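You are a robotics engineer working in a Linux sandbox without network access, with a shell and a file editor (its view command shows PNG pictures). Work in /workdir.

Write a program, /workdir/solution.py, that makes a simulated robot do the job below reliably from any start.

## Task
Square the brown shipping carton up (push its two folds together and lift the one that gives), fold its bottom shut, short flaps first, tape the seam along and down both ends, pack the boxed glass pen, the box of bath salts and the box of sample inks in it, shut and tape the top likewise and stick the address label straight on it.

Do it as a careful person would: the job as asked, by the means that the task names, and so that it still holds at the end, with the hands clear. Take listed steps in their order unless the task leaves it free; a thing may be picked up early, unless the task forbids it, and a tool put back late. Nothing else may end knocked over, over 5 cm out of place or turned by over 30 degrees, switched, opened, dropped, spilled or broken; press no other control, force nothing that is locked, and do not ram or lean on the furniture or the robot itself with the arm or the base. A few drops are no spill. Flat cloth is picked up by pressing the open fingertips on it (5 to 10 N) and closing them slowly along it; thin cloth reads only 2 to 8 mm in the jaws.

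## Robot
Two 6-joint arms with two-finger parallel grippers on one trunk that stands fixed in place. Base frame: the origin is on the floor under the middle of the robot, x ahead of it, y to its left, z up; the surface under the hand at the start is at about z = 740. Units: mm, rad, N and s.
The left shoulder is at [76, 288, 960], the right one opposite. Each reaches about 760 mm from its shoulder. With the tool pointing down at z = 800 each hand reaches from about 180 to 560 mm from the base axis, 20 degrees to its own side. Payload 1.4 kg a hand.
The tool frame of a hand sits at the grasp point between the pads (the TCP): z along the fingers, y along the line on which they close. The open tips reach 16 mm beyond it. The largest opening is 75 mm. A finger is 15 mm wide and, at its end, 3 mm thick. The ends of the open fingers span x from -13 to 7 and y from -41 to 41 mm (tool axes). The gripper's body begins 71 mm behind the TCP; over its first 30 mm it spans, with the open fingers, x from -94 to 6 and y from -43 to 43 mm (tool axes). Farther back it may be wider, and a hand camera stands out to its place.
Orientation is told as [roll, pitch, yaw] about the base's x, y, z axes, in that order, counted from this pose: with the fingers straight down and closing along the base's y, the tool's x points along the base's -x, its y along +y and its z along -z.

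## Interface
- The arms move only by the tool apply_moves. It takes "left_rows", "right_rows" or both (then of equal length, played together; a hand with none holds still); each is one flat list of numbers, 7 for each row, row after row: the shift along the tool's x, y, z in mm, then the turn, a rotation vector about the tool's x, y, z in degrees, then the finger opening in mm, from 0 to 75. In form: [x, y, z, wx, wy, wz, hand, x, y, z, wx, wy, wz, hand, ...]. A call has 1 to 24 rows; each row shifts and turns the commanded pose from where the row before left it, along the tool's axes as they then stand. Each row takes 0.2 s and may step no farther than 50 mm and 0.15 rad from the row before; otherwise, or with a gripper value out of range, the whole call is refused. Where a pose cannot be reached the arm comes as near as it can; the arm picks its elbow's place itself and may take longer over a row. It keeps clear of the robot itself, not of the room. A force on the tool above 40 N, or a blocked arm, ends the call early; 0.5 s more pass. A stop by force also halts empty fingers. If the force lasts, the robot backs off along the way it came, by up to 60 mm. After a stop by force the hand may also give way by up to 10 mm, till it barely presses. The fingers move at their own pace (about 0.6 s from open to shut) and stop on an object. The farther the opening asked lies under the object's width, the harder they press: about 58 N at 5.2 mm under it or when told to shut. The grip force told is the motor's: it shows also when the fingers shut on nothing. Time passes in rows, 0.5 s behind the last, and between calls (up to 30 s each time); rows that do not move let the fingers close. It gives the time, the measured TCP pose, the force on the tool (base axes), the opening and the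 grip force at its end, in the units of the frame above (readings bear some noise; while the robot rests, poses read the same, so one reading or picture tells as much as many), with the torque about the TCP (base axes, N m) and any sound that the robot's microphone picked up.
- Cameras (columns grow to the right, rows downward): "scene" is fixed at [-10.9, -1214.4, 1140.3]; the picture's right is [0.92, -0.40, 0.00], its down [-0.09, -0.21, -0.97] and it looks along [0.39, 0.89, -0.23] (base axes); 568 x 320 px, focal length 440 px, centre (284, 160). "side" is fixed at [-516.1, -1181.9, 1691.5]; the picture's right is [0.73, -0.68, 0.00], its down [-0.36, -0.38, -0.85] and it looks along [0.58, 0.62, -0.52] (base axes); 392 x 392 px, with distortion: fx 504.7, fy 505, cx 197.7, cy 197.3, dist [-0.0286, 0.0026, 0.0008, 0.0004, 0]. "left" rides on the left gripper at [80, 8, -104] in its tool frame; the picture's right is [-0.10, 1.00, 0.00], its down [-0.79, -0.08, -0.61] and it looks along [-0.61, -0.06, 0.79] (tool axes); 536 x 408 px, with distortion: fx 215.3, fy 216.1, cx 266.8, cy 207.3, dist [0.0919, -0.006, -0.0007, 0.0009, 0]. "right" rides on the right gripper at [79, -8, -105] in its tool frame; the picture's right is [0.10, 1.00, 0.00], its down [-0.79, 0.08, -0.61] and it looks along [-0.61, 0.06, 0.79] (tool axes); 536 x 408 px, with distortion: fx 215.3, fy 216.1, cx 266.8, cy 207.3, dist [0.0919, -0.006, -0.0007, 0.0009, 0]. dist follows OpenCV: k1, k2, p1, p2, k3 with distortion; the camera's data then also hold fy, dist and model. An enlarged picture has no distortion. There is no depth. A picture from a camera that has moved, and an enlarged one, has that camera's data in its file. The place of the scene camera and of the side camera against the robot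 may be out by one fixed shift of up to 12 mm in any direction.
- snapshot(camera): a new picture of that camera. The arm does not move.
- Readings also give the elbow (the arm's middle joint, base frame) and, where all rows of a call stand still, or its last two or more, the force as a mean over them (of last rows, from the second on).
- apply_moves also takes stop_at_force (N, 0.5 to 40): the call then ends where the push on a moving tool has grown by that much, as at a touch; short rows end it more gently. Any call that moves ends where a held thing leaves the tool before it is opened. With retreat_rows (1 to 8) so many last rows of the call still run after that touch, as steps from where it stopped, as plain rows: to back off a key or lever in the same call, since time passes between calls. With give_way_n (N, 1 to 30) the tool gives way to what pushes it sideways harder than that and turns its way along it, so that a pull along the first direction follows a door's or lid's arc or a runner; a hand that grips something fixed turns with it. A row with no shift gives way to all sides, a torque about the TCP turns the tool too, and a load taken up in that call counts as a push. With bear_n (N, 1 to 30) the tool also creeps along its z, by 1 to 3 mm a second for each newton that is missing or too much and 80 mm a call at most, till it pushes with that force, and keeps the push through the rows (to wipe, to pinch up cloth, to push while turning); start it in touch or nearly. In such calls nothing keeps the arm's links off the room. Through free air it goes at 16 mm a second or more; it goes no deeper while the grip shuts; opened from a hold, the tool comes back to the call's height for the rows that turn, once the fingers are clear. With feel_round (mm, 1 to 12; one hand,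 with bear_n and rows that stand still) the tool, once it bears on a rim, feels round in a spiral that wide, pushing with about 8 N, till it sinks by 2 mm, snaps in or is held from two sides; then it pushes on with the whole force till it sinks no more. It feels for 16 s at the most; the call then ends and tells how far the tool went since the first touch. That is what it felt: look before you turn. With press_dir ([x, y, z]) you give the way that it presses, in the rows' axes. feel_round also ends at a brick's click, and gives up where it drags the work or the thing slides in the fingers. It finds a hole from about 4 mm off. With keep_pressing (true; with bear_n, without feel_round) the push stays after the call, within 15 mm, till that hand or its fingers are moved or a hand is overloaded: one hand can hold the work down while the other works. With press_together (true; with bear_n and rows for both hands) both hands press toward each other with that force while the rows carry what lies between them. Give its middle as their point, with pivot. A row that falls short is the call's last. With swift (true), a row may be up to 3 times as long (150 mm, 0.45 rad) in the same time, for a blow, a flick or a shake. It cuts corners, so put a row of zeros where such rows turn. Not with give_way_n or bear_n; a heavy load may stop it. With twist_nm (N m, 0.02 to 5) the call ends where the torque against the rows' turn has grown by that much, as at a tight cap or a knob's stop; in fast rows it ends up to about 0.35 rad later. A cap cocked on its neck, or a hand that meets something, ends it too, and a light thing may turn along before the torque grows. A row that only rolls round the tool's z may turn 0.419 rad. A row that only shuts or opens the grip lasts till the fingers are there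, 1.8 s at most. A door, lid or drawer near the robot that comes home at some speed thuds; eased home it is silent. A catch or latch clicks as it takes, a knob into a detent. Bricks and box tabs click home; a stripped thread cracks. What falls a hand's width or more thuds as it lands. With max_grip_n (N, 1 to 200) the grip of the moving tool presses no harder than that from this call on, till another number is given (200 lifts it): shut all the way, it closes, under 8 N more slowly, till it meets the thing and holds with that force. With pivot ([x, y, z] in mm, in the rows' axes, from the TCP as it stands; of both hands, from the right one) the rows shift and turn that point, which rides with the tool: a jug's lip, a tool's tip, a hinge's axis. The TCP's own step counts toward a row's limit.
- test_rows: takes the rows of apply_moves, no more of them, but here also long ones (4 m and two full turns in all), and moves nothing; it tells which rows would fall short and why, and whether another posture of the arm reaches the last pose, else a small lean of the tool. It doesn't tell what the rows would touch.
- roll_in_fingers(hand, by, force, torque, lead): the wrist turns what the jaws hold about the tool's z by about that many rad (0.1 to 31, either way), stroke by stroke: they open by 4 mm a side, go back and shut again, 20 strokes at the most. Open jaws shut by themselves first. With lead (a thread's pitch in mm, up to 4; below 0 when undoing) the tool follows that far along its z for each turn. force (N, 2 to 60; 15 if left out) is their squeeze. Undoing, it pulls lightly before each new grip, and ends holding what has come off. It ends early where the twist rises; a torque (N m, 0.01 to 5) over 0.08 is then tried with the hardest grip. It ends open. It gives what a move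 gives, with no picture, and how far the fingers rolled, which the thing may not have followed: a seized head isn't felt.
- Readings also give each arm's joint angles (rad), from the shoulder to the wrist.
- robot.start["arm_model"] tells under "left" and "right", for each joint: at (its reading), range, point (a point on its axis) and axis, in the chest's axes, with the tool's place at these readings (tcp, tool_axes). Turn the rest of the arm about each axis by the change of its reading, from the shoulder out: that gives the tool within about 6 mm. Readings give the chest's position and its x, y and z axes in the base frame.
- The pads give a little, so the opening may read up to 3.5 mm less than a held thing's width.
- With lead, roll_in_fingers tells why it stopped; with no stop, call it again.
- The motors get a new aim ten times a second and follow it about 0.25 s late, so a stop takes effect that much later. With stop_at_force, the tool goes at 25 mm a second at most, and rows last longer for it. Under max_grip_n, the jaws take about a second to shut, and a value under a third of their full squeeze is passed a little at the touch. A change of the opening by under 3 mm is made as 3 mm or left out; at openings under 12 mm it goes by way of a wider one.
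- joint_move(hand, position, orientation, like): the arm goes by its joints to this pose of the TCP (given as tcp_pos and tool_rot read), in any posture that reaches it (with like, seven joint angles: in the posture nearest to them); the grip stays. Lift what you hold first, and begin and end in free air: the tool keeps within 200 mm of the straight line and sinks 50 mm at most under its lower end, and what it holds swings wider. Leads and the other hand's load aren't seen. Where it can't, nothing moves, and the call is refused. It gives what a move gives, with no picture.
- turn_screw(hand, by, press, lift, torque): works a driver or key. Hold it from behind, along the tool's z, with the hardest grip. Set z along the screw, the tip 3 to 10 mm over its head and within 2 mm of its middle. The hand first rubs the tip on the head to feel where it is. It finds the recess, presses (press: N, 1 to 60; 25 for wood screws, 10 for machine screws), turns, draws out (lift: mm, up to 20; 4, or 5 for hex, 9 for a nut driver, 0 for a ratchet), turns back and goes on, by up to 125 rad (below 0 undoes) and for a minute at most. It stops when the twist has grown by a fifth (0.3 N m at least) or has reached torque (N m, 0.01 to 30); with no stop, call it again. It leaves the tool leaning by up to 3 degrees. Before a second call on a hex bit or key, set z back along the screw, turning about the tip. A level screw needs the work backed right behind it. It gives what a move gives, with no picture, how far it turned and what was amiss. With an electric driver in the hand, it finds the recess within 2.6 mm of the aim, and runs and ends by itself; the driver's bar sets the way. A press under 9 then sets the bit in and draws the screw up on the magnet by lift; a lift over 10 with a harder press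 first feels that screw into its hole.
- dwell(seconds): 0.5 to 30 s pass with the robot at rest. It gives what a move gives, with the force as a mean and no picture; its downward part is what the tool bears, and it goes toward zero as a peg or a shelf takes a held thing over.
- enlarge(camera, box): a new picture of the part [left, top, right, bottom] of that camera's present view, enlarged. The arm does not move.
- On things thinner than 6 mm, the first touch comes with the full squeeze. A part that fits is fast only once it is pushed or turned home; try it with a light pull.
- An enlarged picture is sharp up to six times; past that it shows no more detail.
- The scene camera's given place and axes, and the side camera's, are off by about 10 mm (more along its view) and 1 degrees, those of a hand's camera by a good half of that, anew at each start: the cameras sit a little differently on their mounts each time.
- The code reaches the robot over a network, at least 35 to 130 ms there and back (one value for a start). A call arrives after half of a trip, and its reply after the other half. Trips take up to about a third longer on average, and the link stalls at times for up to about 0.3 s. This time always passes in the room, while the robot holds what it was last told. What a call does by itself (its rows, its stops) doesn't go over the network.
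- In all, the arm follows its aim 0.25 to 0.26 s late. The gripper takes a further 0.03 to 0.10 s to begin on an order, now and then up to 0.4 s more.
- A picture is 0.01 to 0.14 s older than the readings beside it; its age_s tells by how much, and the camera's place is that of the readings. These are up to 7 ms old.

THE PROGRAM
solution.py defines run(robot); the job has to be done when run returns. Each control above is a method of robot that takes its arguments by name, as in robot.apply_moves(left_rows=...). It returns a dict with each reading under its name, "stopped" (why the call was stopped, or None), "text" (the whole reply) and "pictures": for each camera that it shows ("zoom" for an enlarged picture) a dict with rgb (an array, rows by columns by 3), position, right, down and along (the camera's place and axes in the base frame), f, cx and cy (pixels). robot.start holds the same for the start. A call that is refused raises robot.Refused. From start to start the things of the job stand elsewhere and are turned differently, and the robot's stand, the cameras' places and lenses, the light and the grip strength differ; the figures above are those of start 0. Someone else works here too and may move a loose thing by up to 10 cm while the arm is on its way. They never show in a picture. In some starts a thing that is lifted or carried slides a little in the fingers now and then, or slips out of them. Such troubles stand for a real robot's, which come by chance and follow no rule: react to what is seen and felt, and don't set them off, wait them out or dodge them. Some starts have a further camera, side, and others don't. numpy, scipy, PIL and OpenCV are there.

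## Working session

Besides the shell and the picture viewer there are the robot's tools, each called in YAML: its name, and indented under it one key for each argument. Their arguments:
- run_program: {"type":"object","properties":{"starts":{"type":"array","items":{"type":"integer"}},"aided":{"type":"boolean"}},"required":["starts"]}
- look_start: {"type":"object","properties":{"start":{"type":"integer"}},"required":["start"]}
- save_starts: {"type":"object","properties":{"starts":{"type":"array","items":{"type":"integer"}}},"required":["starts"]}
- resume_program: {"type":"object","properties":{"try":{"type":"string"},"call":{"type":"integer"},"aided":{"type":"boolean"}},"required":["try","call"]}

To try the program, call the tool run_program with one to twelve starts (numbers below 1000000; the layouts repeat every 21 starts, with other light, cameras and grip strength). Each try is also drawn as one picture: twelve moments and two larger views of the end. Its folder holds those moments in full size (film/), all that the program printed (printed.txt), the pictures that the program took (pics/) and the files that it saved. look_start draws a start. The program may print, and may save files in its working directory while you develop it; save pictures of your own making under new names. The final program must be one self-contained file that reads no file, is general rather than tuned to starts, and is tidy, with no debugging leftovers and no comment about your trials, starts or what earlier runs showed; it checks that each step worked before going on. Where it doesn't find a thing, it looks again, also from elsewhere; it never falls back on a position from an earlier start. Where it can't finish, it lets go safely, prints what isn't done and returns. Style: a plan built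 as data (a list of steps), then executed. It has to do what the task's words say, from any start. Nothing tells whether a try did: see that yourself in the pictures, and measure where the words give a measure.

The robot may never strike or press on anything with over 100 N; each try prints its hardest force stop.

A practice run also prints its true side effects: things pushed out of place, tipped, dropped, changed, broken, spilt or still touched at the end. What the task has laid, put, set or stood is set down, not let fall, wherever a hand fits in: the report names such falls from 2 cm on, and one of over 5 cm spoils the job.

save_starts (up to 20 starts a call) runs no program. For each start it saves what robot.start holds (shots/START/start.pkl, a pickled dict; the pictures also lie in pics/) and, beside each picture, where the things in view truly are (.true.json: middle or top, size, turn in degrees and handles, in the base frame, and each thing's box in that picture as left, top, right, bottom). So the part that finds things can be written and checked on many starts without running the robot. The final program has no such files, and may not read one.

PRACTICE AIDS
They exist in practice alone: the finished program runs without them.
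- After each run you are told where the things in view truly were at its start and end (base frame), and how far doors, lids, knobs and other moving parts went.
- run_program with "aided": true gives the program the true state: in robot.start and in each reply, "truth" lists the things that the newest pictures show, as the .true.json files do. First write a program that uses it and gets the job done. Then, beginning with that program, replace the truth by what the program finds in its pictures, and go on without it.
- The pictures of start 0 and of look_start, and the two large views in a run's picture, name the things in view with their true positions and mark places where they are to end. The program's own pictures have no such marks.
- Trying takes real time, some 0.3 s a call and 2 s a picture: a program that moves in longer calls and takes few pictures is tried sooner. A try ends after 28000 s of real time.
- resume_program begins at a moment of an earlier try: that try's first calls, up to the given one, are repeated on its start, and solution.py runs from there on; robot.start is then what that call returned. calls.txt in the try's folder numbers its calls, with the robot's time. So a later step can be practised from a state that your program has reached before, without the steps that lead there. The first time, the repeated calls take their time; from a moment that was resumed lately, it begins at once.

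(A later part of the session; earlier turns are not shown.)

```bash
cd /workdir && cat src/handling.py src/packing.py
```

```text
# ----------------------------------------------------------------------------------------------------------------------
# Handling the carton with the fingertips
# ----------------------------------------------------------------------------------------------------------------------


def downward_turns(count=90, rolls=16):
    """Orientations of a tool, spread evenly from straight down to a little above level."""
    k = np.arange(count) + 0.5
    heights, bearings = -1 + 1.15 * k / count, k * np.pi * (3 - np.sqrt(5))
    ways = np.column_stack([np.sqrt(1 - heights ** 2) * np.cos(bearings), np.sqrt(1 - heights ** 2) * np.sin(bearings), heights])
    return np.array([axes(way, Z) @ rot(Z, roll) for way in ways for roll in np.arange(rolls) * 360 / rolls])


ANY_TURN = downward_turns()
TABLE_TOP = Box(pose(), [0, -2000, 0], [2000, 2000, TABLE])


def touching(point, normal, turns):
    """For each orientation, the tool's pose with which the fingertips touch a surface at this point."""
    depth = (-(normal @ turns) @ TIP_CORNERS.T).max(axis=-1)
    return poses_of(point + depth[..., None] * normal - turns @ TIP, turns)


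def fingertip_layers(points, normals, lean, flat_side=0.35, weight=1.0):
    """The poses with which closed fingertips may touch each of these points, leaning by so much at most, and their costs."""
    leans, grippy = np.degrees(np.arccos(-normals @ ANY_TURN[:, :, 2].T)), -normals @ ANY_TURN[:, :, 0].T < flat_side
    return dict(layers=[touching(point, normal, ANY_TURN) for point, normal in zip(points, normals)],
                costs=np.where(grippy & (leans < lean), weight * (leans / 60) ** 2, np.inf))


def paired_turns(rolls, leans):
    """Orientations with which both open fingertips touch a face that looks along y, and which may follow which."""
    turns = np.array([rot(Y, roll) @ axes(-Y, X) @ rot(Y, lean) for roll in rolls for lean in leans])
    roll, lean = np.divmod(np.arange(len(turns)), len(leans))
    return turns, (roll[:, None] == roll) & (np.abs(lean[:, None] - lean) <= 2), np.tile(leans, len(rolls))


Carry = namedtuple("Carry", "ways grips pushes end")
Bend = namedtuple("Bend", "ways bed phases")
Fold = namedtuple("Fold", "ways flaps angles creasing creases")
Creasing = namedtuple("Creasing", "last place radii moments")
Touch = namedtuple("Touch", "tip tilt force", defaults=[0 * Z])
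Hold = namedtuple("Hold", "corner left right")
Phase = namedtuple("Phase", "holds settle wait", defaults=[False, 0])

SET = 0.6                                                         # the share of a bend that a crease keeps
CREASINGS = {SHORT_WALLS: Creasing(148, 0, ([0, 90, 148], [62, 56, 38]), ([0, 17, 60, 90, 150], [0, 350, 370, 260, 170])),
             LONG_WALLS: Creasing(90, -20, ([0, 90], [60, 54]), ([0, 14, 25, 55, 70, 90], [0, 350, 430, 430, 340, 260]))}


def at_folds(corner, share=1.0, left_off=(0, 0, 0), right_off=(0, 0, 0)):
    """The left fingertips on the table at the left fold, and the right ones pushing the right fold toward them."""
    sine, cosine, beyond = np.sin(np.radians(corner)), np.cos(np.radians(corner)), max(corner - 90, 0)
    fold = np.array([LENGTH / 2 + WIDTH * cosine + BOARD * sine + 5 - beyond / 15, 0, WIDTH * sine - 3.2 + beyond / 10])
    force = share * np.interp(corner, [5, 8, 12, 20, 30, 45, 60, 90], [24, 22, 19, 14, 10, 7, 5, 4])
    push, down = force * unit(fold + LENGTH / 2 * X), (2 + 0.15 * force) * (not np.any(left_off))
    return Hold(corner, Touch(np.add([-117, 0, 1], left_off), np.interp(corner, [60, 100], [45, 57]), push * [1, 1, 0] - down * Z),
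                Touch(fold + right_off, np.interp(corner, [0, 30, 80, 110], [0, -10, -10, 8]), -push))


def on_top(corner, along=0.0, down=0.0, above=0.0, left_off=(0, 0, 0)):
    """The right fingertips on the upper wall of the lying carton, and the left ones at its left fold or beside it."""
    top = rot(Y, -corner) @ X * WIDTH + [20, 0, 2 * BOARD + above]
    return Hold(corner, at_folds(max(corner, 100), 0.3, left_off).left, Touch(top, -12, np.array([-along, 0, -down])))


ASIDE = (-115, 0, 170)


def raising(corner):
    """The phases that push the two folds together until the walls lean past upright, and let them spring back."""
    def beyond(*angles):
        return [at_folds(max(angle, corner)) for angle in angles]
    return [Phase([at_folds(corner, 0, (-18, 0, 40), (15, 0, 48)), at_folds(corner, 0, (-7, 0, 0.5), (10, 0, 0))], settle=True),
            Phase([at_folds(corner, 0)] + beyond(2, 5, 8, 13)),
            Phase(beyond(19, 24, 30, 42, 54)),
            Phase(beyond(66, 78, 90, 100, 108, 116), wait=12),
            Phase([at_folds(104, 0), at_folds(90, 0), at_folds(76, 0), at_folds(62, 0, right_off=(10, 0, 0)),
                   at_folds(62, 0, right_off=(15, 0, 50))])]


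def overbending(corner, wait=15):
    """The phases that take the walls from their resting angle to their stop, from where they spring back square."""
    return [Phase([on_top(corner, above=25)], settle=True),
            Phase([on_top(corner), on_top(corner, 1, 3), on_top((corner + 90) / 2, 1.5, 3.5), on_top(90, 2, 4),
                   on_top(100, 1.5, 5), on_top(110, 1, 6)]),
            Phase([on_top(110, 1, 6, left_off=off) for off in ((-18, 0, 14), (-50, 0, 70), ASIDE)]),
            Phase([on_top(angle, 0, 6, left_off=ASIDE) for angle in (120, 128, 136)], wait=wait),
            Phase([on_top(angle, 0, down, left_off=ASIDE) for angle, down in ((125, 4), (114, 3), (102, 2), (90, 1))]
                  + [on_top(90, above=30, left_off=ASIDE)])]


class Handling:
    """What the two hands do with the carton."""

    def __init__(self, rig):
        self.rig, self.carton, self.guesses, self.bent = rig, None, [], []

    def place_carton(self, carton):
        self.carton = carton
        self.rig.obstacles["carton"] = carton.boxes()

    def expect(self, carton, *alternatives, bent=()):
        """Notes what the carton should be like after the next action, what else it may be like, and which flaps are bent."""
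        self.guesses, self.bent = [carton, self.carton, *alternatives], bent

    def has_room(self, stages):
        """Whether the carton keeps clear of all other things in these stages."""
        points = np.vstack([box.skeleton() for stage in stages for box in stage.boxes()])
        points = np.vstack([points] + [points * [1, 1, 0] + Z * (TABLE + height) for height in (15, 74)])
        return all(box.distance(points).min() > 12 for box in self.rig.besides("carton"))

    def go_to(self, ways, grips=None):
        """Takes the hands through free air to where their ways begin."""
        self.rig.fingers(grips or dict.fromkeys(ways, 0))
        self.rig.gather({arm: way.qs[0] for arm, way in ways.items()})
        self.rig.settle(*ways, within=1.2)
        self.note("arrived")

    def plan_touches(self, tracks, stages, away=(20, 20), **limits):
        """Ways for the closed fingertips along rows of points and normals, from and to a little off the surface."""
        wishes, touched = {}, [[TABLE_TOP, *stage.boxes()] for stage in stages[:1] + stages + stages[-1:]]
        for arm, track in tracks.items():
            points, normals = np.array([track[0], *track, track[-1]]).swapaxes(0, 1)
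            points[[0, -1]] += np.c_[list(away)] * normals[[0, -1]]
            wishes[arm] = dict(**fingertip_layers(points, normals, **limits), grip=0, ignore=("carton", "table"), room=4, touched=touched)
        return self.rig.plan_both(wishes)

    def plan_slide(self, carton, goal):
        """How two fingertips drag the flat carton to another site, or None."""
        stages = [carton] + [carton.copy(frame) for frame in line([carton.frame, goal.frame], 40, 8)]
        tracks = {arm: np.array([apply(bed_of(stage), spot) for stage in stages]) for arm, spot in zip(self.rig.arms, ([-40, 0, 9], [190, 0, 12.5]))}
        ways = self.has_room(stages[2:]) and self.plan_touches({arm: [(point, Z) for point in track] for arm, track in tracks.items()}, stages, lean=30)
        return Carry(ways, None, {arm: unit(track[-1] - track[0] + 1e-6) for arm, track in tracks.items()}, stages[-1]) if ways else None

    def slide(self, plan):
        rig, ways = self.rig, plan.ways
        self.expect(plan.end)
        self.go_to(ways)
        rig.straight({arm: way.poses[[1, 1]] for arm, way in ways.items()}, {arm: [0 * Z, -5 * Z] for arm in ways}, rows=3)
        rig.straight({arm: way.poses[2:-1] for arm, way in ways.items()}, {arm: 1.7 * plan.pushes[arm] - 5 * Z for arm in ways}, step=10)
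        self.place_carton(plan.end)
        rig.straight({arm: way.poses[-2:] for arm, way in ways.items()}, rows=3)

    def plan_bending(self, carton, phases):
        """How both hands' closed fingertips go through the holds of these phases on the lying carton, or None."""
        def hand(touch, pitch):
            turned = bed[:3, :3] @ rot(X, pitch) @ axes(rot(Y, -touch.tilt) @ -Z, -Y)
            return pose(apply(bed, touch.tip) - turned @ TIP, turned)
        bed, holds, pitches = bed_of(carton), [hold for phase in phases for hold in phase.holds], np.arange(-24, 49, 12)
        stages = [lying_carton(bed, hold.corner) for hold in holds]
        ways = self.has_room(stages[::2]) and self.rig.plan_both({
            arm: dict(layers=[[hand(getattr(hold, arm.name), pitch) for pitch in pitches] for hold in holds], costs=(pitches / 40) ** 2,
                      links=np.abs(pitches[:, None] - pitches) <= 12, grip=0, ignore=("carton", "table"), room=2,
                      touched=[[TABLE_TOP, *stage.boxes()] for stage in stages])
            for arm in self.rig.arms})
        return Bend(ways, bed, phases) if ways else None

    def bend(self, plan):
        """Takes the fingertips through the phases, and checks that the carton keeps up with them."""
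        rig, (ways, bed, phases), done = self.rig, plan, 0
        self.expect(*(lying_carton(bed, corner) for corner in (phases[-1].holds[-1].corner + 3, 78, 48, 32, 16)))
        self.go_to(ways)
        for phase in phases:
            part, done = slice(done, done + len(phase.holds)), done + len(phase.holds)
            thrusts = {arm: [bed[:3, :3] @ getattr(hold, arm.name).force for hold in phase.holds] for arm in ways}
            rig.straight({arm: way.poses[part] for arm, way in ways.items()}, thrusts, rows=4)
            self.place_carton(lying_carton(bed, phase.holds[-1].corner))
            self.note("bent", phase.holds[-1].corner)
            if phase.settle:
                rig.settle(rig.right, within=0.6)
            if max(gap(arm.tool, arm.target)[0] for arm in ways) > 28:
                raise Trouble("the fingertips have slipped off the carton")
            if phase.wait:
                rig.call("dwell", seconds=phase.wait)

    def plan_tumble(self, carton, goal):
        """How the hands lift the carton between its short walls, turn it about its long axis and set it down, or None.

        The left hand's open fingertips turn it; it pivots on the closed fingertips of the right."""
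        rig = self.rig
        frames = [carton.copy(frame).rested().frame for frame in line([carton.frame, goal.frame], 70, 15)]
        frames = [carton.frame] * 2 + [shifted(frame, 20 * Z) for frame in [carton.frame] + frames] + frames[-1:] * 2
        stages = [carton.copy(frame) for frame in frames]
        faces = {arm: np.array([stage.wall(carton.short_wall(arm.side)) for stage in stages]) @ pose(Y * BOARD / 2) for arm in rig.arms}
        for face in faces.values():
            face[[0, -1]] = face[[0, -1]] @ pose(22 * Y)
        turns, links, leans = paired_turns(np.add.outer([90, 270], np.arange(-45, 46, 15)).ravel(), np.arange(-21, 29, 7))
        scene = dict(ignore=("carton",), touched=[stage.boxes() for stage in stages])
        ways = self.has_room(stages[2:-1]) and rig.plan_both({
            rig.left: dict(layers=faces[rig.left][:, None] @ touching(0 * Y, Y, turns), costs=(leans / 25) ** 2, links=links, grip=75, **scene),
            rig.right: dict(**fingertip_layers(faces[rig.right][:, :3, 3], faces[rig.right][:, :3, 1], 38), grip=0, **scene)})
        pushes = {arm: -face[:, :3, 1] for arm, face in faces.items()}
        return Carry(ways, {rig.left: 75, rig.right: 0}, pushes, stages[-1]) if ways else None

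    def tumble(self, plan, force=7.0):
        rig, (ways, grips, pushes, end) = self.rig, plan
        self.expect(end, self.carton.at(end.site))
        self.go_to(ways, grips)
        rig.straight({arm: shifted(way.poses[1], 2 * pushes[arm][1]) for arm, way in ways.items()}, rows=5)
        rig.straight({arm: way.poses[1] for arm, way in ways.items()}, {arm: force * pushes[arm][1] for arm in ways}, rows=4)
        self.note("clamped")
        rig.straight({arm: way.poses[2:-1] for arm, way in ways.items()}, {arm: force * pushes[arm][2:-1] for arm in ways}, step=12, degrees=3)
        self.note("carried")
        self.place_carton(end)
        rig.straight({arm: way.poses[-2:] for arm, way in ways.items()}, rows=4)

    def plan_push(self, carton, goal):
        """How two fingertips push the standing carton toward another site, or None.

        They turn it by opposite corners of its short walls, or shove it crosswise by a long wall."""
        stages = [carton] + [carton.copy(frame) for frame in line([carton.frame, goal.frame], 40, 12)]
        turning, across = goal.site[2] - carton.site[2], apply(inv(seam_of(carton)), goal.frame[:3, 3])[1]
        tracks = {}
        for arm in self.rig.arms:
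            if abs(turning) < 10 < abs(across):
                normal = -np.sign(across) * Y
                point = (WIDTH / 2 + BOARD) * normal - 75 * arm.side * X
            else:
                normal = -arm.side * X
                point = (LENGTH / 2 + BOARD) * normal + 55 * np.sign(turning) * np.cross(Z, normal)
            tracks[arm] = [(apply(seam, point - 42 * Z), seam[:3, :3] @ normal) for seam in map(seam_of, stages)]
        ways = self.has_room(stages[1:]) and self.plan_touches(tracks, stages, lean=70, flat_side=1, weight=2)
        return Carry(ways, None, None, stages[-1]) if ways else None

    def push(self, plan):
        rig, ways = self.rig, plan.ways
        self.expect(plan.end)
        self.go_to(ways)
        rig.straight({arm: way.poses[1:-1] for arm, way in ways.items()}, step=6, degrees=3)
        rig.settle(*ways)
        self.note("pushed")
        self.place_carton(plan.end)
        rig.straight({arm: way.poses[-1] for arm, way in ways.items()}, step=10)

    def plan_folding(self, carton, walls):
        """How the closed fingertips fold the upper flaps of the short or the long walls, or None."""
        creasing, end = CREASINGS[walls], carton.up
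        flaps = {arm: (carton.short_wall(arm.side) if walls == SHORT_WALLS else carton.long_wall(arm.side), end) for arm in self.rig.arms}
        start = min(min(carton.flaps[flap] for flap in flaps.values()), 80)
        angles = np.linspace(start, creasing.last, 2 + int((creasing.last - start) / 18))
        stages = [carton.folded(walls, end, angle) for angle in angles]
        tracks = {arm: [(apply(face, [creasing.place * arm.side, BOARD / 2, np.interp(angle, *creasing.radii)]), face[:3, 1])
                        for angle in angles for face in [carton.flap(*flap, angle)]] for arm, flap in flaps.items()}
        ways = self.plan_touches(tracks, stages, away=(14, 0), lean=80, flat_side=1, weight=4)
        return ways and Fold(ways, flaps, angles, creasing, {arm: carton.flap(*flap, 0) for arm, flap in flaps.items()})

    def push_flaps(self, plan, angle, thrusts):
        """Takes the fingertips to where the flaps have this angle. The thrusts are given in the flaps' frames."""
        place = np.interp(angle, plan.angles, np.arange(len(plan.angles)))
        k = min(int(place), len(plan.angles) - 2)
        turns = {arm: crease[:3, :3] @ rot(X, angle) for arm, crease in plan.creases.items()}
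        self.rig.straight({arm: blend(way.poses[k + 1], way.poses[k + 2], place - k) for arm, way in plan.ways.items()},
                          {arm: turns[arm] @ thrusts[arm] for arm in turns}, rows=2)
        return turns

    def fold(self, plan, hold=4):
        """Folds two flaps toward each other step by step, holds them for their creases to set, and lets them spring back.

        Tells whether they went all the way."""
        (start, last), walls = plan.angles[[0, -1]], [wall for wall, _ in plan.flaps.values()]
        self.expect(self.carton.folded(walls, self.carton.up, SET * last), bent=list(plan.flaps.values()))
        self.go_to(plan.ways)
        extras = {arm: np.zeros(3) for arm in plan.ways}
        self.push_flaps(plan, start, extras)
        for angle in [*np.linspace(start, last, int((last - start) / 7))[1:], *[last] * hold]:
            moment = np.interp(angle - start, *plan.creasing.moments)
            for _ in range(4):
                thrusts = {arm: extra - Y * moment / np.interp(angle, *plan.creasing.radii) for arm, extra in extras.items()}
                turns = self.push_flaps(plan, angle, thrusts)
                lags = {arm: arm.lag() for arm in extras}
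                extras = {arm: np.clip(extras[arm] + 0.6 * lags[arm][1] @ turns[arm], -9, 9) for arm in extras}
                worst = max(np.linalg.norm(error) for error, _ in lags.values())
                if worst < (4 if angle == last else 7):
                    break
            if worst > 14:
                break
            if angle == last:
                self.rig.call("dwell", seconds=2)
        self.note("folded", angle)
        for back, share in zip(np.linspace(angle, max(SET * angle - 6, start), 5)[1:], (0.6, 0.3, 0.1, 0)):
            self.push_flaps(plan, back, {arm: share * thrust for arm, thrust in thrusts.items()})
        self.place_carton(self.carton.folded(walls, self.carton.up, max(SET * angle, start)))
        self.rig.straight({arm: shifted(arm.target, 22 * unit(Z + (crease[:3, :3] @ rot(X, back))[:, 1])) for arm, crease in plan.creases.items()})
        return worst < 14
# ----------------------------------------------------------------------------------------------------------------------
# Packing
# ----------------------------------------------------------------------------------------------------------------------

Seat = namedtuple("Seat", "across above turned lean off_centre")
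SEATS = {"pen": Seat(48, 0, 0, 20, -4), "bath salts": Seat(-15, 0, 0, 0, -4), "inks": Seat(-15, 40, 90, 0, 13)}
Descent = namedtuple("Descent", "way end")


def floor_of(carton):
    """The frame on the upright carton's floor, with x along it to the robot's right."""
    return seam_of(carton) @ pose(-Z * (HEIGHT - BOARD))


def packing_grasps(thing):
    return [box_grasp(thing, flipped, off_centre=SEATS[thing.name].off_centre) for flipped in (False, True)]


class Packing:
    """The right hand lowers the goods into the carton."""

    def __init__(self, rig, carrying):
        self.rig, self.carrying = rig, carrying

    def plan(self, carton, thing, grasp):
        """How the hand takes a thing down between the open flaps to its seat, or None.

        A leaning box is set on its near edge, and settles when it is let go."""
        arm, seat, floor, best = self.rig.right, SEATS[thing.name], floor_of(carton), None
        walls = [box for name, box in carton.panels().items() if name[-1] != BOTTOM]
        places, leans = np.mgrid[-45:46:7.5, -10:36:5].reshape(2, -1)
        heights = np.linspace(235, seat.above + 110, 5)
        for flip in (0, 180):
            end = pose([0, seat.across, seat.above + thing.size[2] / 2], rot(Z, seat.turned + flip))
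            leaning = turn([0, seat.across - thing.size[1] / 2, seat.above], X, seat.lean) @ end @ grasp
            layers = [poses_of(np.column_stack([np.full(len(places), leaning[0, 3]), places, np.full(len(places), height)]),
                               spun(X, np.radians(leans - seat.lean)) @ leaning[:3, :3]) for height in heights]
            layers += [np.tile(shifted(leaning, above * (Z - Y * np.tan(np.radians(seat.lean)))), (len(places), 1, 1)) for above in (44, 0)]
            with arm.supposing(**load_of(thing, grasp)):
                way = self.rig.plan(arm, floor @ np.array(layers), touched=[walls] * len(layers), grip=thing.width + 6, room=-8,
                                    ignore=("carton", "table", "arm", *SEATS))
            if way and (best is None or way.cost < best.way.cost):
                best = Descent(way, floor @ end)
        return best

    def lower(self, carton, thing):
        rig, arm, no_way = self.rig, self.rig.right, f"the hand finds no way into the carton with the {thing.name}"
        rig.travel(arm, first([self.plan(carton, thing, thing.grasp)], no_way).way.qs[0])
        self.carrying.regard(arm)
        way, end = first([self.plan(carton, thing, thing.grasp)], no_way)
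        rig.travel(arm, way.qs[0])
        rig.settle(arm)
        rig.straight({arm: [*way.poses[1:-1], blend(way.poses[-2], way.poses[-1], 0.8)]}, step=12, degrees=3)
        self.note("lowered")
        if not rig.settle(arm):
            rig.straight({arm: way.poses[-2::-1]}, step=15, degrees=4)
            raise Trouble(f"something is in the way of the {thing.name}")
        rig.straight({arm: way.poses[-1]}, {arm: -(thing.weight + 0.5) * Z}, rows=3, at=arm.middle)
        self.carrying.let_go(arm, 10)
        thing.frame = end
        rig.straight({arm: way.poses[-2::-1]}, step=15, degrees=4)
```

```bash
cd /workdir && cat src/taping.py src/label.py
```

```text
# ----------------------------------------------------------------------------------------------------------------------
# Taping a seam
# ----------------------------------------------------------------------------------------------------------------------

ROLLER, ROLLER_RADIUS = np.array([142, -49.5, 0]), 12.0
WALL_REACH, TAIL = LENGTH / 2 + BOARD + ROLLER_RADIUS, 44.0
Strip = namedtuple("Strip", "seam start hold brace slopes cost")


def gun_at(seam, along_it, above, slope):
    """The gun's frame with its roller's axle at a place by the seam and its handle raised by a slope in degrees."""
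    turned = seam[:3, :3] @ axes(-Y, X) @ rot(Z, -slope)
    return pose(apply(seam, [along_it, 0, above]) - turned @ ROLLER, turned)


def blade_reach(slope):
    """Where along the seam the roller is when the gun leans on the left wall with its blade."""
    return -LENGTH / 2 - BOARD - max(ROLLER_RADIUS, 25.5 * np.sin(np.radians(slope)) - 10 * np.cos(np.radians(slope)))


STATIONS = [(WALL_REACH + 30, -TAIL), (WALL_REACH, -TAIL), (WALL_REACH, 0), (100, 12), (50, 12),
            (0, 12), (-50, 12), (-100, 12), (-WALL_REACH, 0), (-WALL_REACH, -TAIL), (blade_reach(50), -TAIL)]


class Taping:
    """The right hand draws the gun up the right wall, along the seam and down the left wall; the left holds the carton."""

    def __init__(self, rig, hands):
        self.rig, self.hands = rig, hands

    def plan(self, shut, grasp):
        """How to tape this carton with the gun in this grasp, or None."""
        rig, seam = self.rig, seam_of(shut)
        scene = dict(ignore=("carton", "table"), touched=[shut.boxes()] * 5)
        slopes = np.arange(0, 91, 10)
        layers = [[gun_at(seam, *station, slope) @ grasp for slope in slopes] for station in STATIONS]
        costs, best = np.zeros((len(STATIONS), len(slopes))), None
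        costs[:3, :-1] = costs[3, :-3] = costs[10, slopes != 50] = np.inf
        for finish in slopes[2:5]:
            costs[7:10] = np.where(slopes == finish, 0, np.inf)
            gun = rig.plan(rig.right, layers, costs, np.abs(slopes[:, None] - slopes) <= 30, ignore=("carton", "arm"), grip=22)
            if gun is None:
                continue
            for spot in ([-40, 0, 0], [-50, 30, 0], [-50, 62, 0]):
                points = apply(seam, spot) + np.outer([25, 0, 0, 0, 0], Z)
                brace = rig.plan(rig.left, **fingertip_layers(points, np.tile(Z, (5, 1)), 52, flat_side=1), **scene,
                                 links=np.eye(len(ANY_TURN), dtype=bool), others=gun.qs[[7, 7, 8, 9, 10]], grip=0, thrust=-15 * Z)
                if brace and (best is None or gun.cost + brace.cost + spot[1] / 10 < best[0]):
                    best = gun.cost + brace.cost + spot[1] / 10, gun, brace
        if best is None:
            return None
        cost, gun, brace = best
        turns, links, leans = paired_turns([0, 180], np.arange(-56, 57, 8))
        faces = np.array([seam @ pose([-55, 0, above], axes(-Y, X)) for above in (60, 30, 0, 0)])
        hold = rig.plan(rig.left, faces[:, None] @ touching(0 * Y, Y, turns), ((np.abs(leans) - 40) / 25) ** 2, links, **scene,
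                        others=gun.qs[[0, 0, 2, 4]], grip=75, thrust=-15 * Z)
        return hold and Strip(seam, gun.qs[0], hold, brace, slopes[gun.picks], cost + hold.cost)

    def roll(self, seam, grasp, keys, **options):
        """Takes the roller through places, each with the gun's slope and its push along the seam and upward.

        Gives where the roller has got to, by the seam."""
        arm, at = self.rig.right, apply(inv(grasp), ROLLER)
        self.rig.straight({arm: [gun_at(seam, *key[:3]) @ grasp for key in keys]},
                          {arm: [seam[:3, :3] @ [key[3], 0, key[4]] for key in keys]}, at=at, **{"step": 8, **options})
        self.note("roller", keys[-1], apply(inv(seam) @ arm.tool, at))
        return apply(inv(seam) @ arm.tool, at)

    def stick(self, roll, along_it, above, slope):
        """Presses the roller on a wall until tape is heard to come off the roll. Gives the push that it took."""
        for push in -np.sign(along_it) * np.array([5, 6.5, 8]):
            self.rig.heard = ""
            roll([(along_it, above, slope, push, 0), (along_it, above - 8 * np.sign(push), slope, push, 0)], rows=4)
            if "rip" in self.rig.heard:
                return push
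        raise Trouble("the tape does not stick")

    def tape(self, strip, shut, grasp):
        rig, (seam, _, hold, brace, slopes, _) = self.rig, strip
        left, right, lengthwise = rig.left, rig.right, seam[:3, 0]
        roll = partial(self.roll, seam, grasp)
        self.hands.expect(shut, bent=[(wall, shut.up) for wall in LONG_WALLS])
        self.hands.go_to({left: hold}, {left: 75})
        rig.straight({left: [hold.poses[1], blend(hold.poses[1], hold.poses[2], 0.5), hold.poses[2]]}, {left: np.outer([-2, -8, -14], Z)}, rows=4)
        self.hands.place_carton(shut)
        rig.fingers({left: 44})

        roll([(WALL_REACH + 8, -TAIL - 8, 90, 0, 0)])
        rig.settle(right, at=apply(inv(grasp), ROLLER))
        rig.straight({left: hold.poses[2]}, {left: -15 * Z + 2.5 * lengthwise}, rows=2)
        roll([(WALL_REACH, -TAIL - 8, 90, 0, 0)], rows=3)
        push = self.stick(roll, WALL_REACH, -TAIL - 8, 90)
        roll([(WALL_REACH, -10, 90, push, 0)], step=5)
        for above in (-4, 0, 4, 8, 12):
            if roll([(WALL_REACH, above, 90, push, 0)], rows=2)[0] < WALL_REACH - 11:
                break
        on_top = [(*station, slope, 0, -6) for station, slope in zip(STATIONS[3:8], slopes[3:8])]
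        roll(on_top[:2], rows=4)
        rig.straight({left: hold.poses[[2, 0]]}, rows=3)
        rig.park(left)
        roll(on_top[2:])

        slope = slopes[9]
        self.hands.go_to({left: brace})
        rig.straight({left: brace.poses[[1, 1]]}, {left: [0 * Z, -15 * Z - 2 * lengthwise]}, rows=4)
        self.note("braced")
        for along_it in (-110, -116, -121, -126, -131, -136):
            if roll([(along_it, 12, slope, 0, -4.5)], rows=2)[2] < 2:
                break
        push = self.stick(roll, -WALL_REACH, -8, slope)
        roll([(-WALL_REACH, -TAIL - 4, slope, push, 0)], step=5)
        rig.heard = ""
        for slope in (46, 52, 58):
            roll([(blade_reach(slope), -TAIL - 4, slope, 3, 0)], degrees=3)
            if "snap" in rig.heard:
                break
        roll([(blade_reach(slope) - 8, -TAIL - 4, slope, 0, 0)], rows=3)
        rig.straight({left: brace.poses[[1, 0]]}, rows=3)
        rig.park(left)
        for off in (40, 80, 130):
            if "snap" not in rig.heard:
                roll([(-WALL_REACH - off, -TAIL - 4, 72, 0, 0)], degrees=4)
        rig.straight({right: shifted(right.target, 70 * Z - 25 * lengthwise)})
# ----------------------------------------------------------------------------------------------------------------------
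# The label
# ----------------------------------------------------------------------------------------------------------------------

LABEL_LENGTH, PINCHED = 114.0, 14.0
LABEL_SPOT = pose([-8, -18, 0])                                   # in the frame of the seam
Pinch = namedtuple("Pinch", "swing side")
PINCHES = [Pinch(swing, side) for swing in (-15, 0, -28, 15, -40, 28) for side in (-1, 1)]
Sticking = namedtuple("Sticking", "take lay pin dab")


def pinching(label, pinch, pitch, raised=0.0):
    """The tool's pose with the label's near end between the fingertips, raised about its far end by so many degrees."""
    tip = LABEL_LENGTH / 2 * X - (LABEL_LENGTH - PINCHED) * rot(Y, raised)[:, 0]
    return label @ pose(tip, rot(Y, pitch) @ rot(Z, pinch.swing) @ axes(X, pinch.side * Y)) @ pose(-TIP)


class Labelling:
    """The left hand takes the label and lays it on the carton, the right one pins it, and the left one dabs it down."""

    def __init__(self, rig, hands):
        self.rig, self.hands = rig, hands

    def plan_taking(self, label, pinch):
        ways = [[at @ pose(-35 * Z), at, pinching(label, pinch, pitch, 25), shifted(at, 70 * Z - 20 * label[:3, 0])]
                for pitch in (0, 10, 20, 30) for at in [pinching(label, pinch, pitch)]]
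        return self.rig.choose(self.rig.left, ways, np.array([0, 1, 3, 12]), grip=14, room=2, ignore=("label", "arm"))

    def plan_dabbing(self, carton, spot):
        turns, links, leans = paired_turns([0, 180], np.arange(-56, 57, 8))
        faces = np.array([spot @ pose([x, 0, above], axes(-Y, X)) for x, above in ((50, 20), (50, 0), (-50, 0))])
        return self.rig.plan(self.rig.left, faces[:, None] @ touching(0 * Y, Y, turns), ((np.abs(leans) - 30) / 25) ** 2,
                             links, grip=56, ignore=("carton", "arm"), touched=[carton.boxes()] * 3)

    def plan(self, carton, label):
        """The ways of both hands for sticking this label on the carton, or None."""
        rig, walls, spot, best = self.rig, carton.boxes(), seam_of(carton) @ LABEL_SPOT, None
        points = apply(spot, [[44, 0, 25], [44, 0, 0], [5, 0, 0], [5, 0, 25]])
        dab = self.plan_dabbing(carton, spot)
        for pinch in PINCHES if dab else ():
            take = self.plan_taking(label, pinch)
            ways = [[shifted(pinching(spot, pinch, pitch, 50), 25 * Z)] + [pinching(spot, pinch, pitch, raised) for raised in (45, 30, 17, 6)]
                    + [pinching(spot, pinch, pitch, 6) @ pose(-40 * Z)] for pitch in (28, 34, 40)]
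            lay = take and rig.choose(rig.left, ways, np.array([0, 1, 4]), grip=8, ignore=("carton", "arm"), touched=[walls] * 6, room=2)
            with rig.left.supposing(grip=8):
                pin = lay and rig.plan(rig.right, **fingertip_layers(points, np.tile(Z, (4, 1)), 55, flat_side=1), grip=0, thrust=-5 * Z,
                                       links=np.eye(len(ANY_TURN), dtype=bool), ignore=("carton",), touched=[walls] * 4, others=lay.qs[[4] * 4])
            cost = pin and take.cost + lay.cost + pin.cost + abs(pinch.swing) / 8
            if pin and (best is None or cost < best[0]):
                best = cost, Sticking(take, lay, pin, dab)

    def take(self, way):
        rig, left = self.rig, self.rig.left
        self.hands.go_to({left: way}, {left: 14})
        rig.straight({left: way.poses[1]}, step=8)
        rig.settle(left, within=1.2)
        rig.fingers({left: 0})
        rig.straight({left: way.poses[2:]}, step=8)
        self.note("label taken")

    def press(self, arm, at, force):
        """Comes down on a place from just above it, and presses."""
        self.rig.straight({arm: [shifted(at, 10 * Z), at, at]}, {arm: np.outer([0, 0, -force], Z)}, rows=2)

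    def lift(self, arm):
        self.rig.straight({arm: [arm.target, shifted(arm.target, 10 * Z)]}, rows=2)

    def lay(self, lay, pin):
        rig, (left, right) = self.rig, self.rig.arms
        with left.supposing(held=np.array([[0, 0, z, 42] for z in (45, 80)])):
            self.hands.go_to({left: lay})
        rig.straight({left: lay.poses[1]}, step=8)
        rig.settle(left, within=1.2)
        rig.straight({left: lay.poses[2:5]}, step=6)
        self.note("laid")
        self.hands.go_to({right: pin})
        self.press(right, pin.poses[1], 5)
        self.lift(right)
        self.press(right, pin.poses[2], 5)
        self.note("pinned")
        rig.fingers({left: 8})
        rig.straight({left: lay.poses[5]}, step=4)
        self.lift(right)
        rig.straight({right: pin.poses[3]})
        rig.park(right)

    def dab(self, way):
        """Presses the label on with the left fingertips, place by place."""
        left = self.rig.left
        for opening in (16, 56):
            self.hands.go_to({left: way}, {left: opening})
            for share in np.linspace(0, 1, 6):
                self.press(left, blend(way.poses[1], way.poses[2], share), 7)
                self.lift(left)
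            self.note("dabbed")
```

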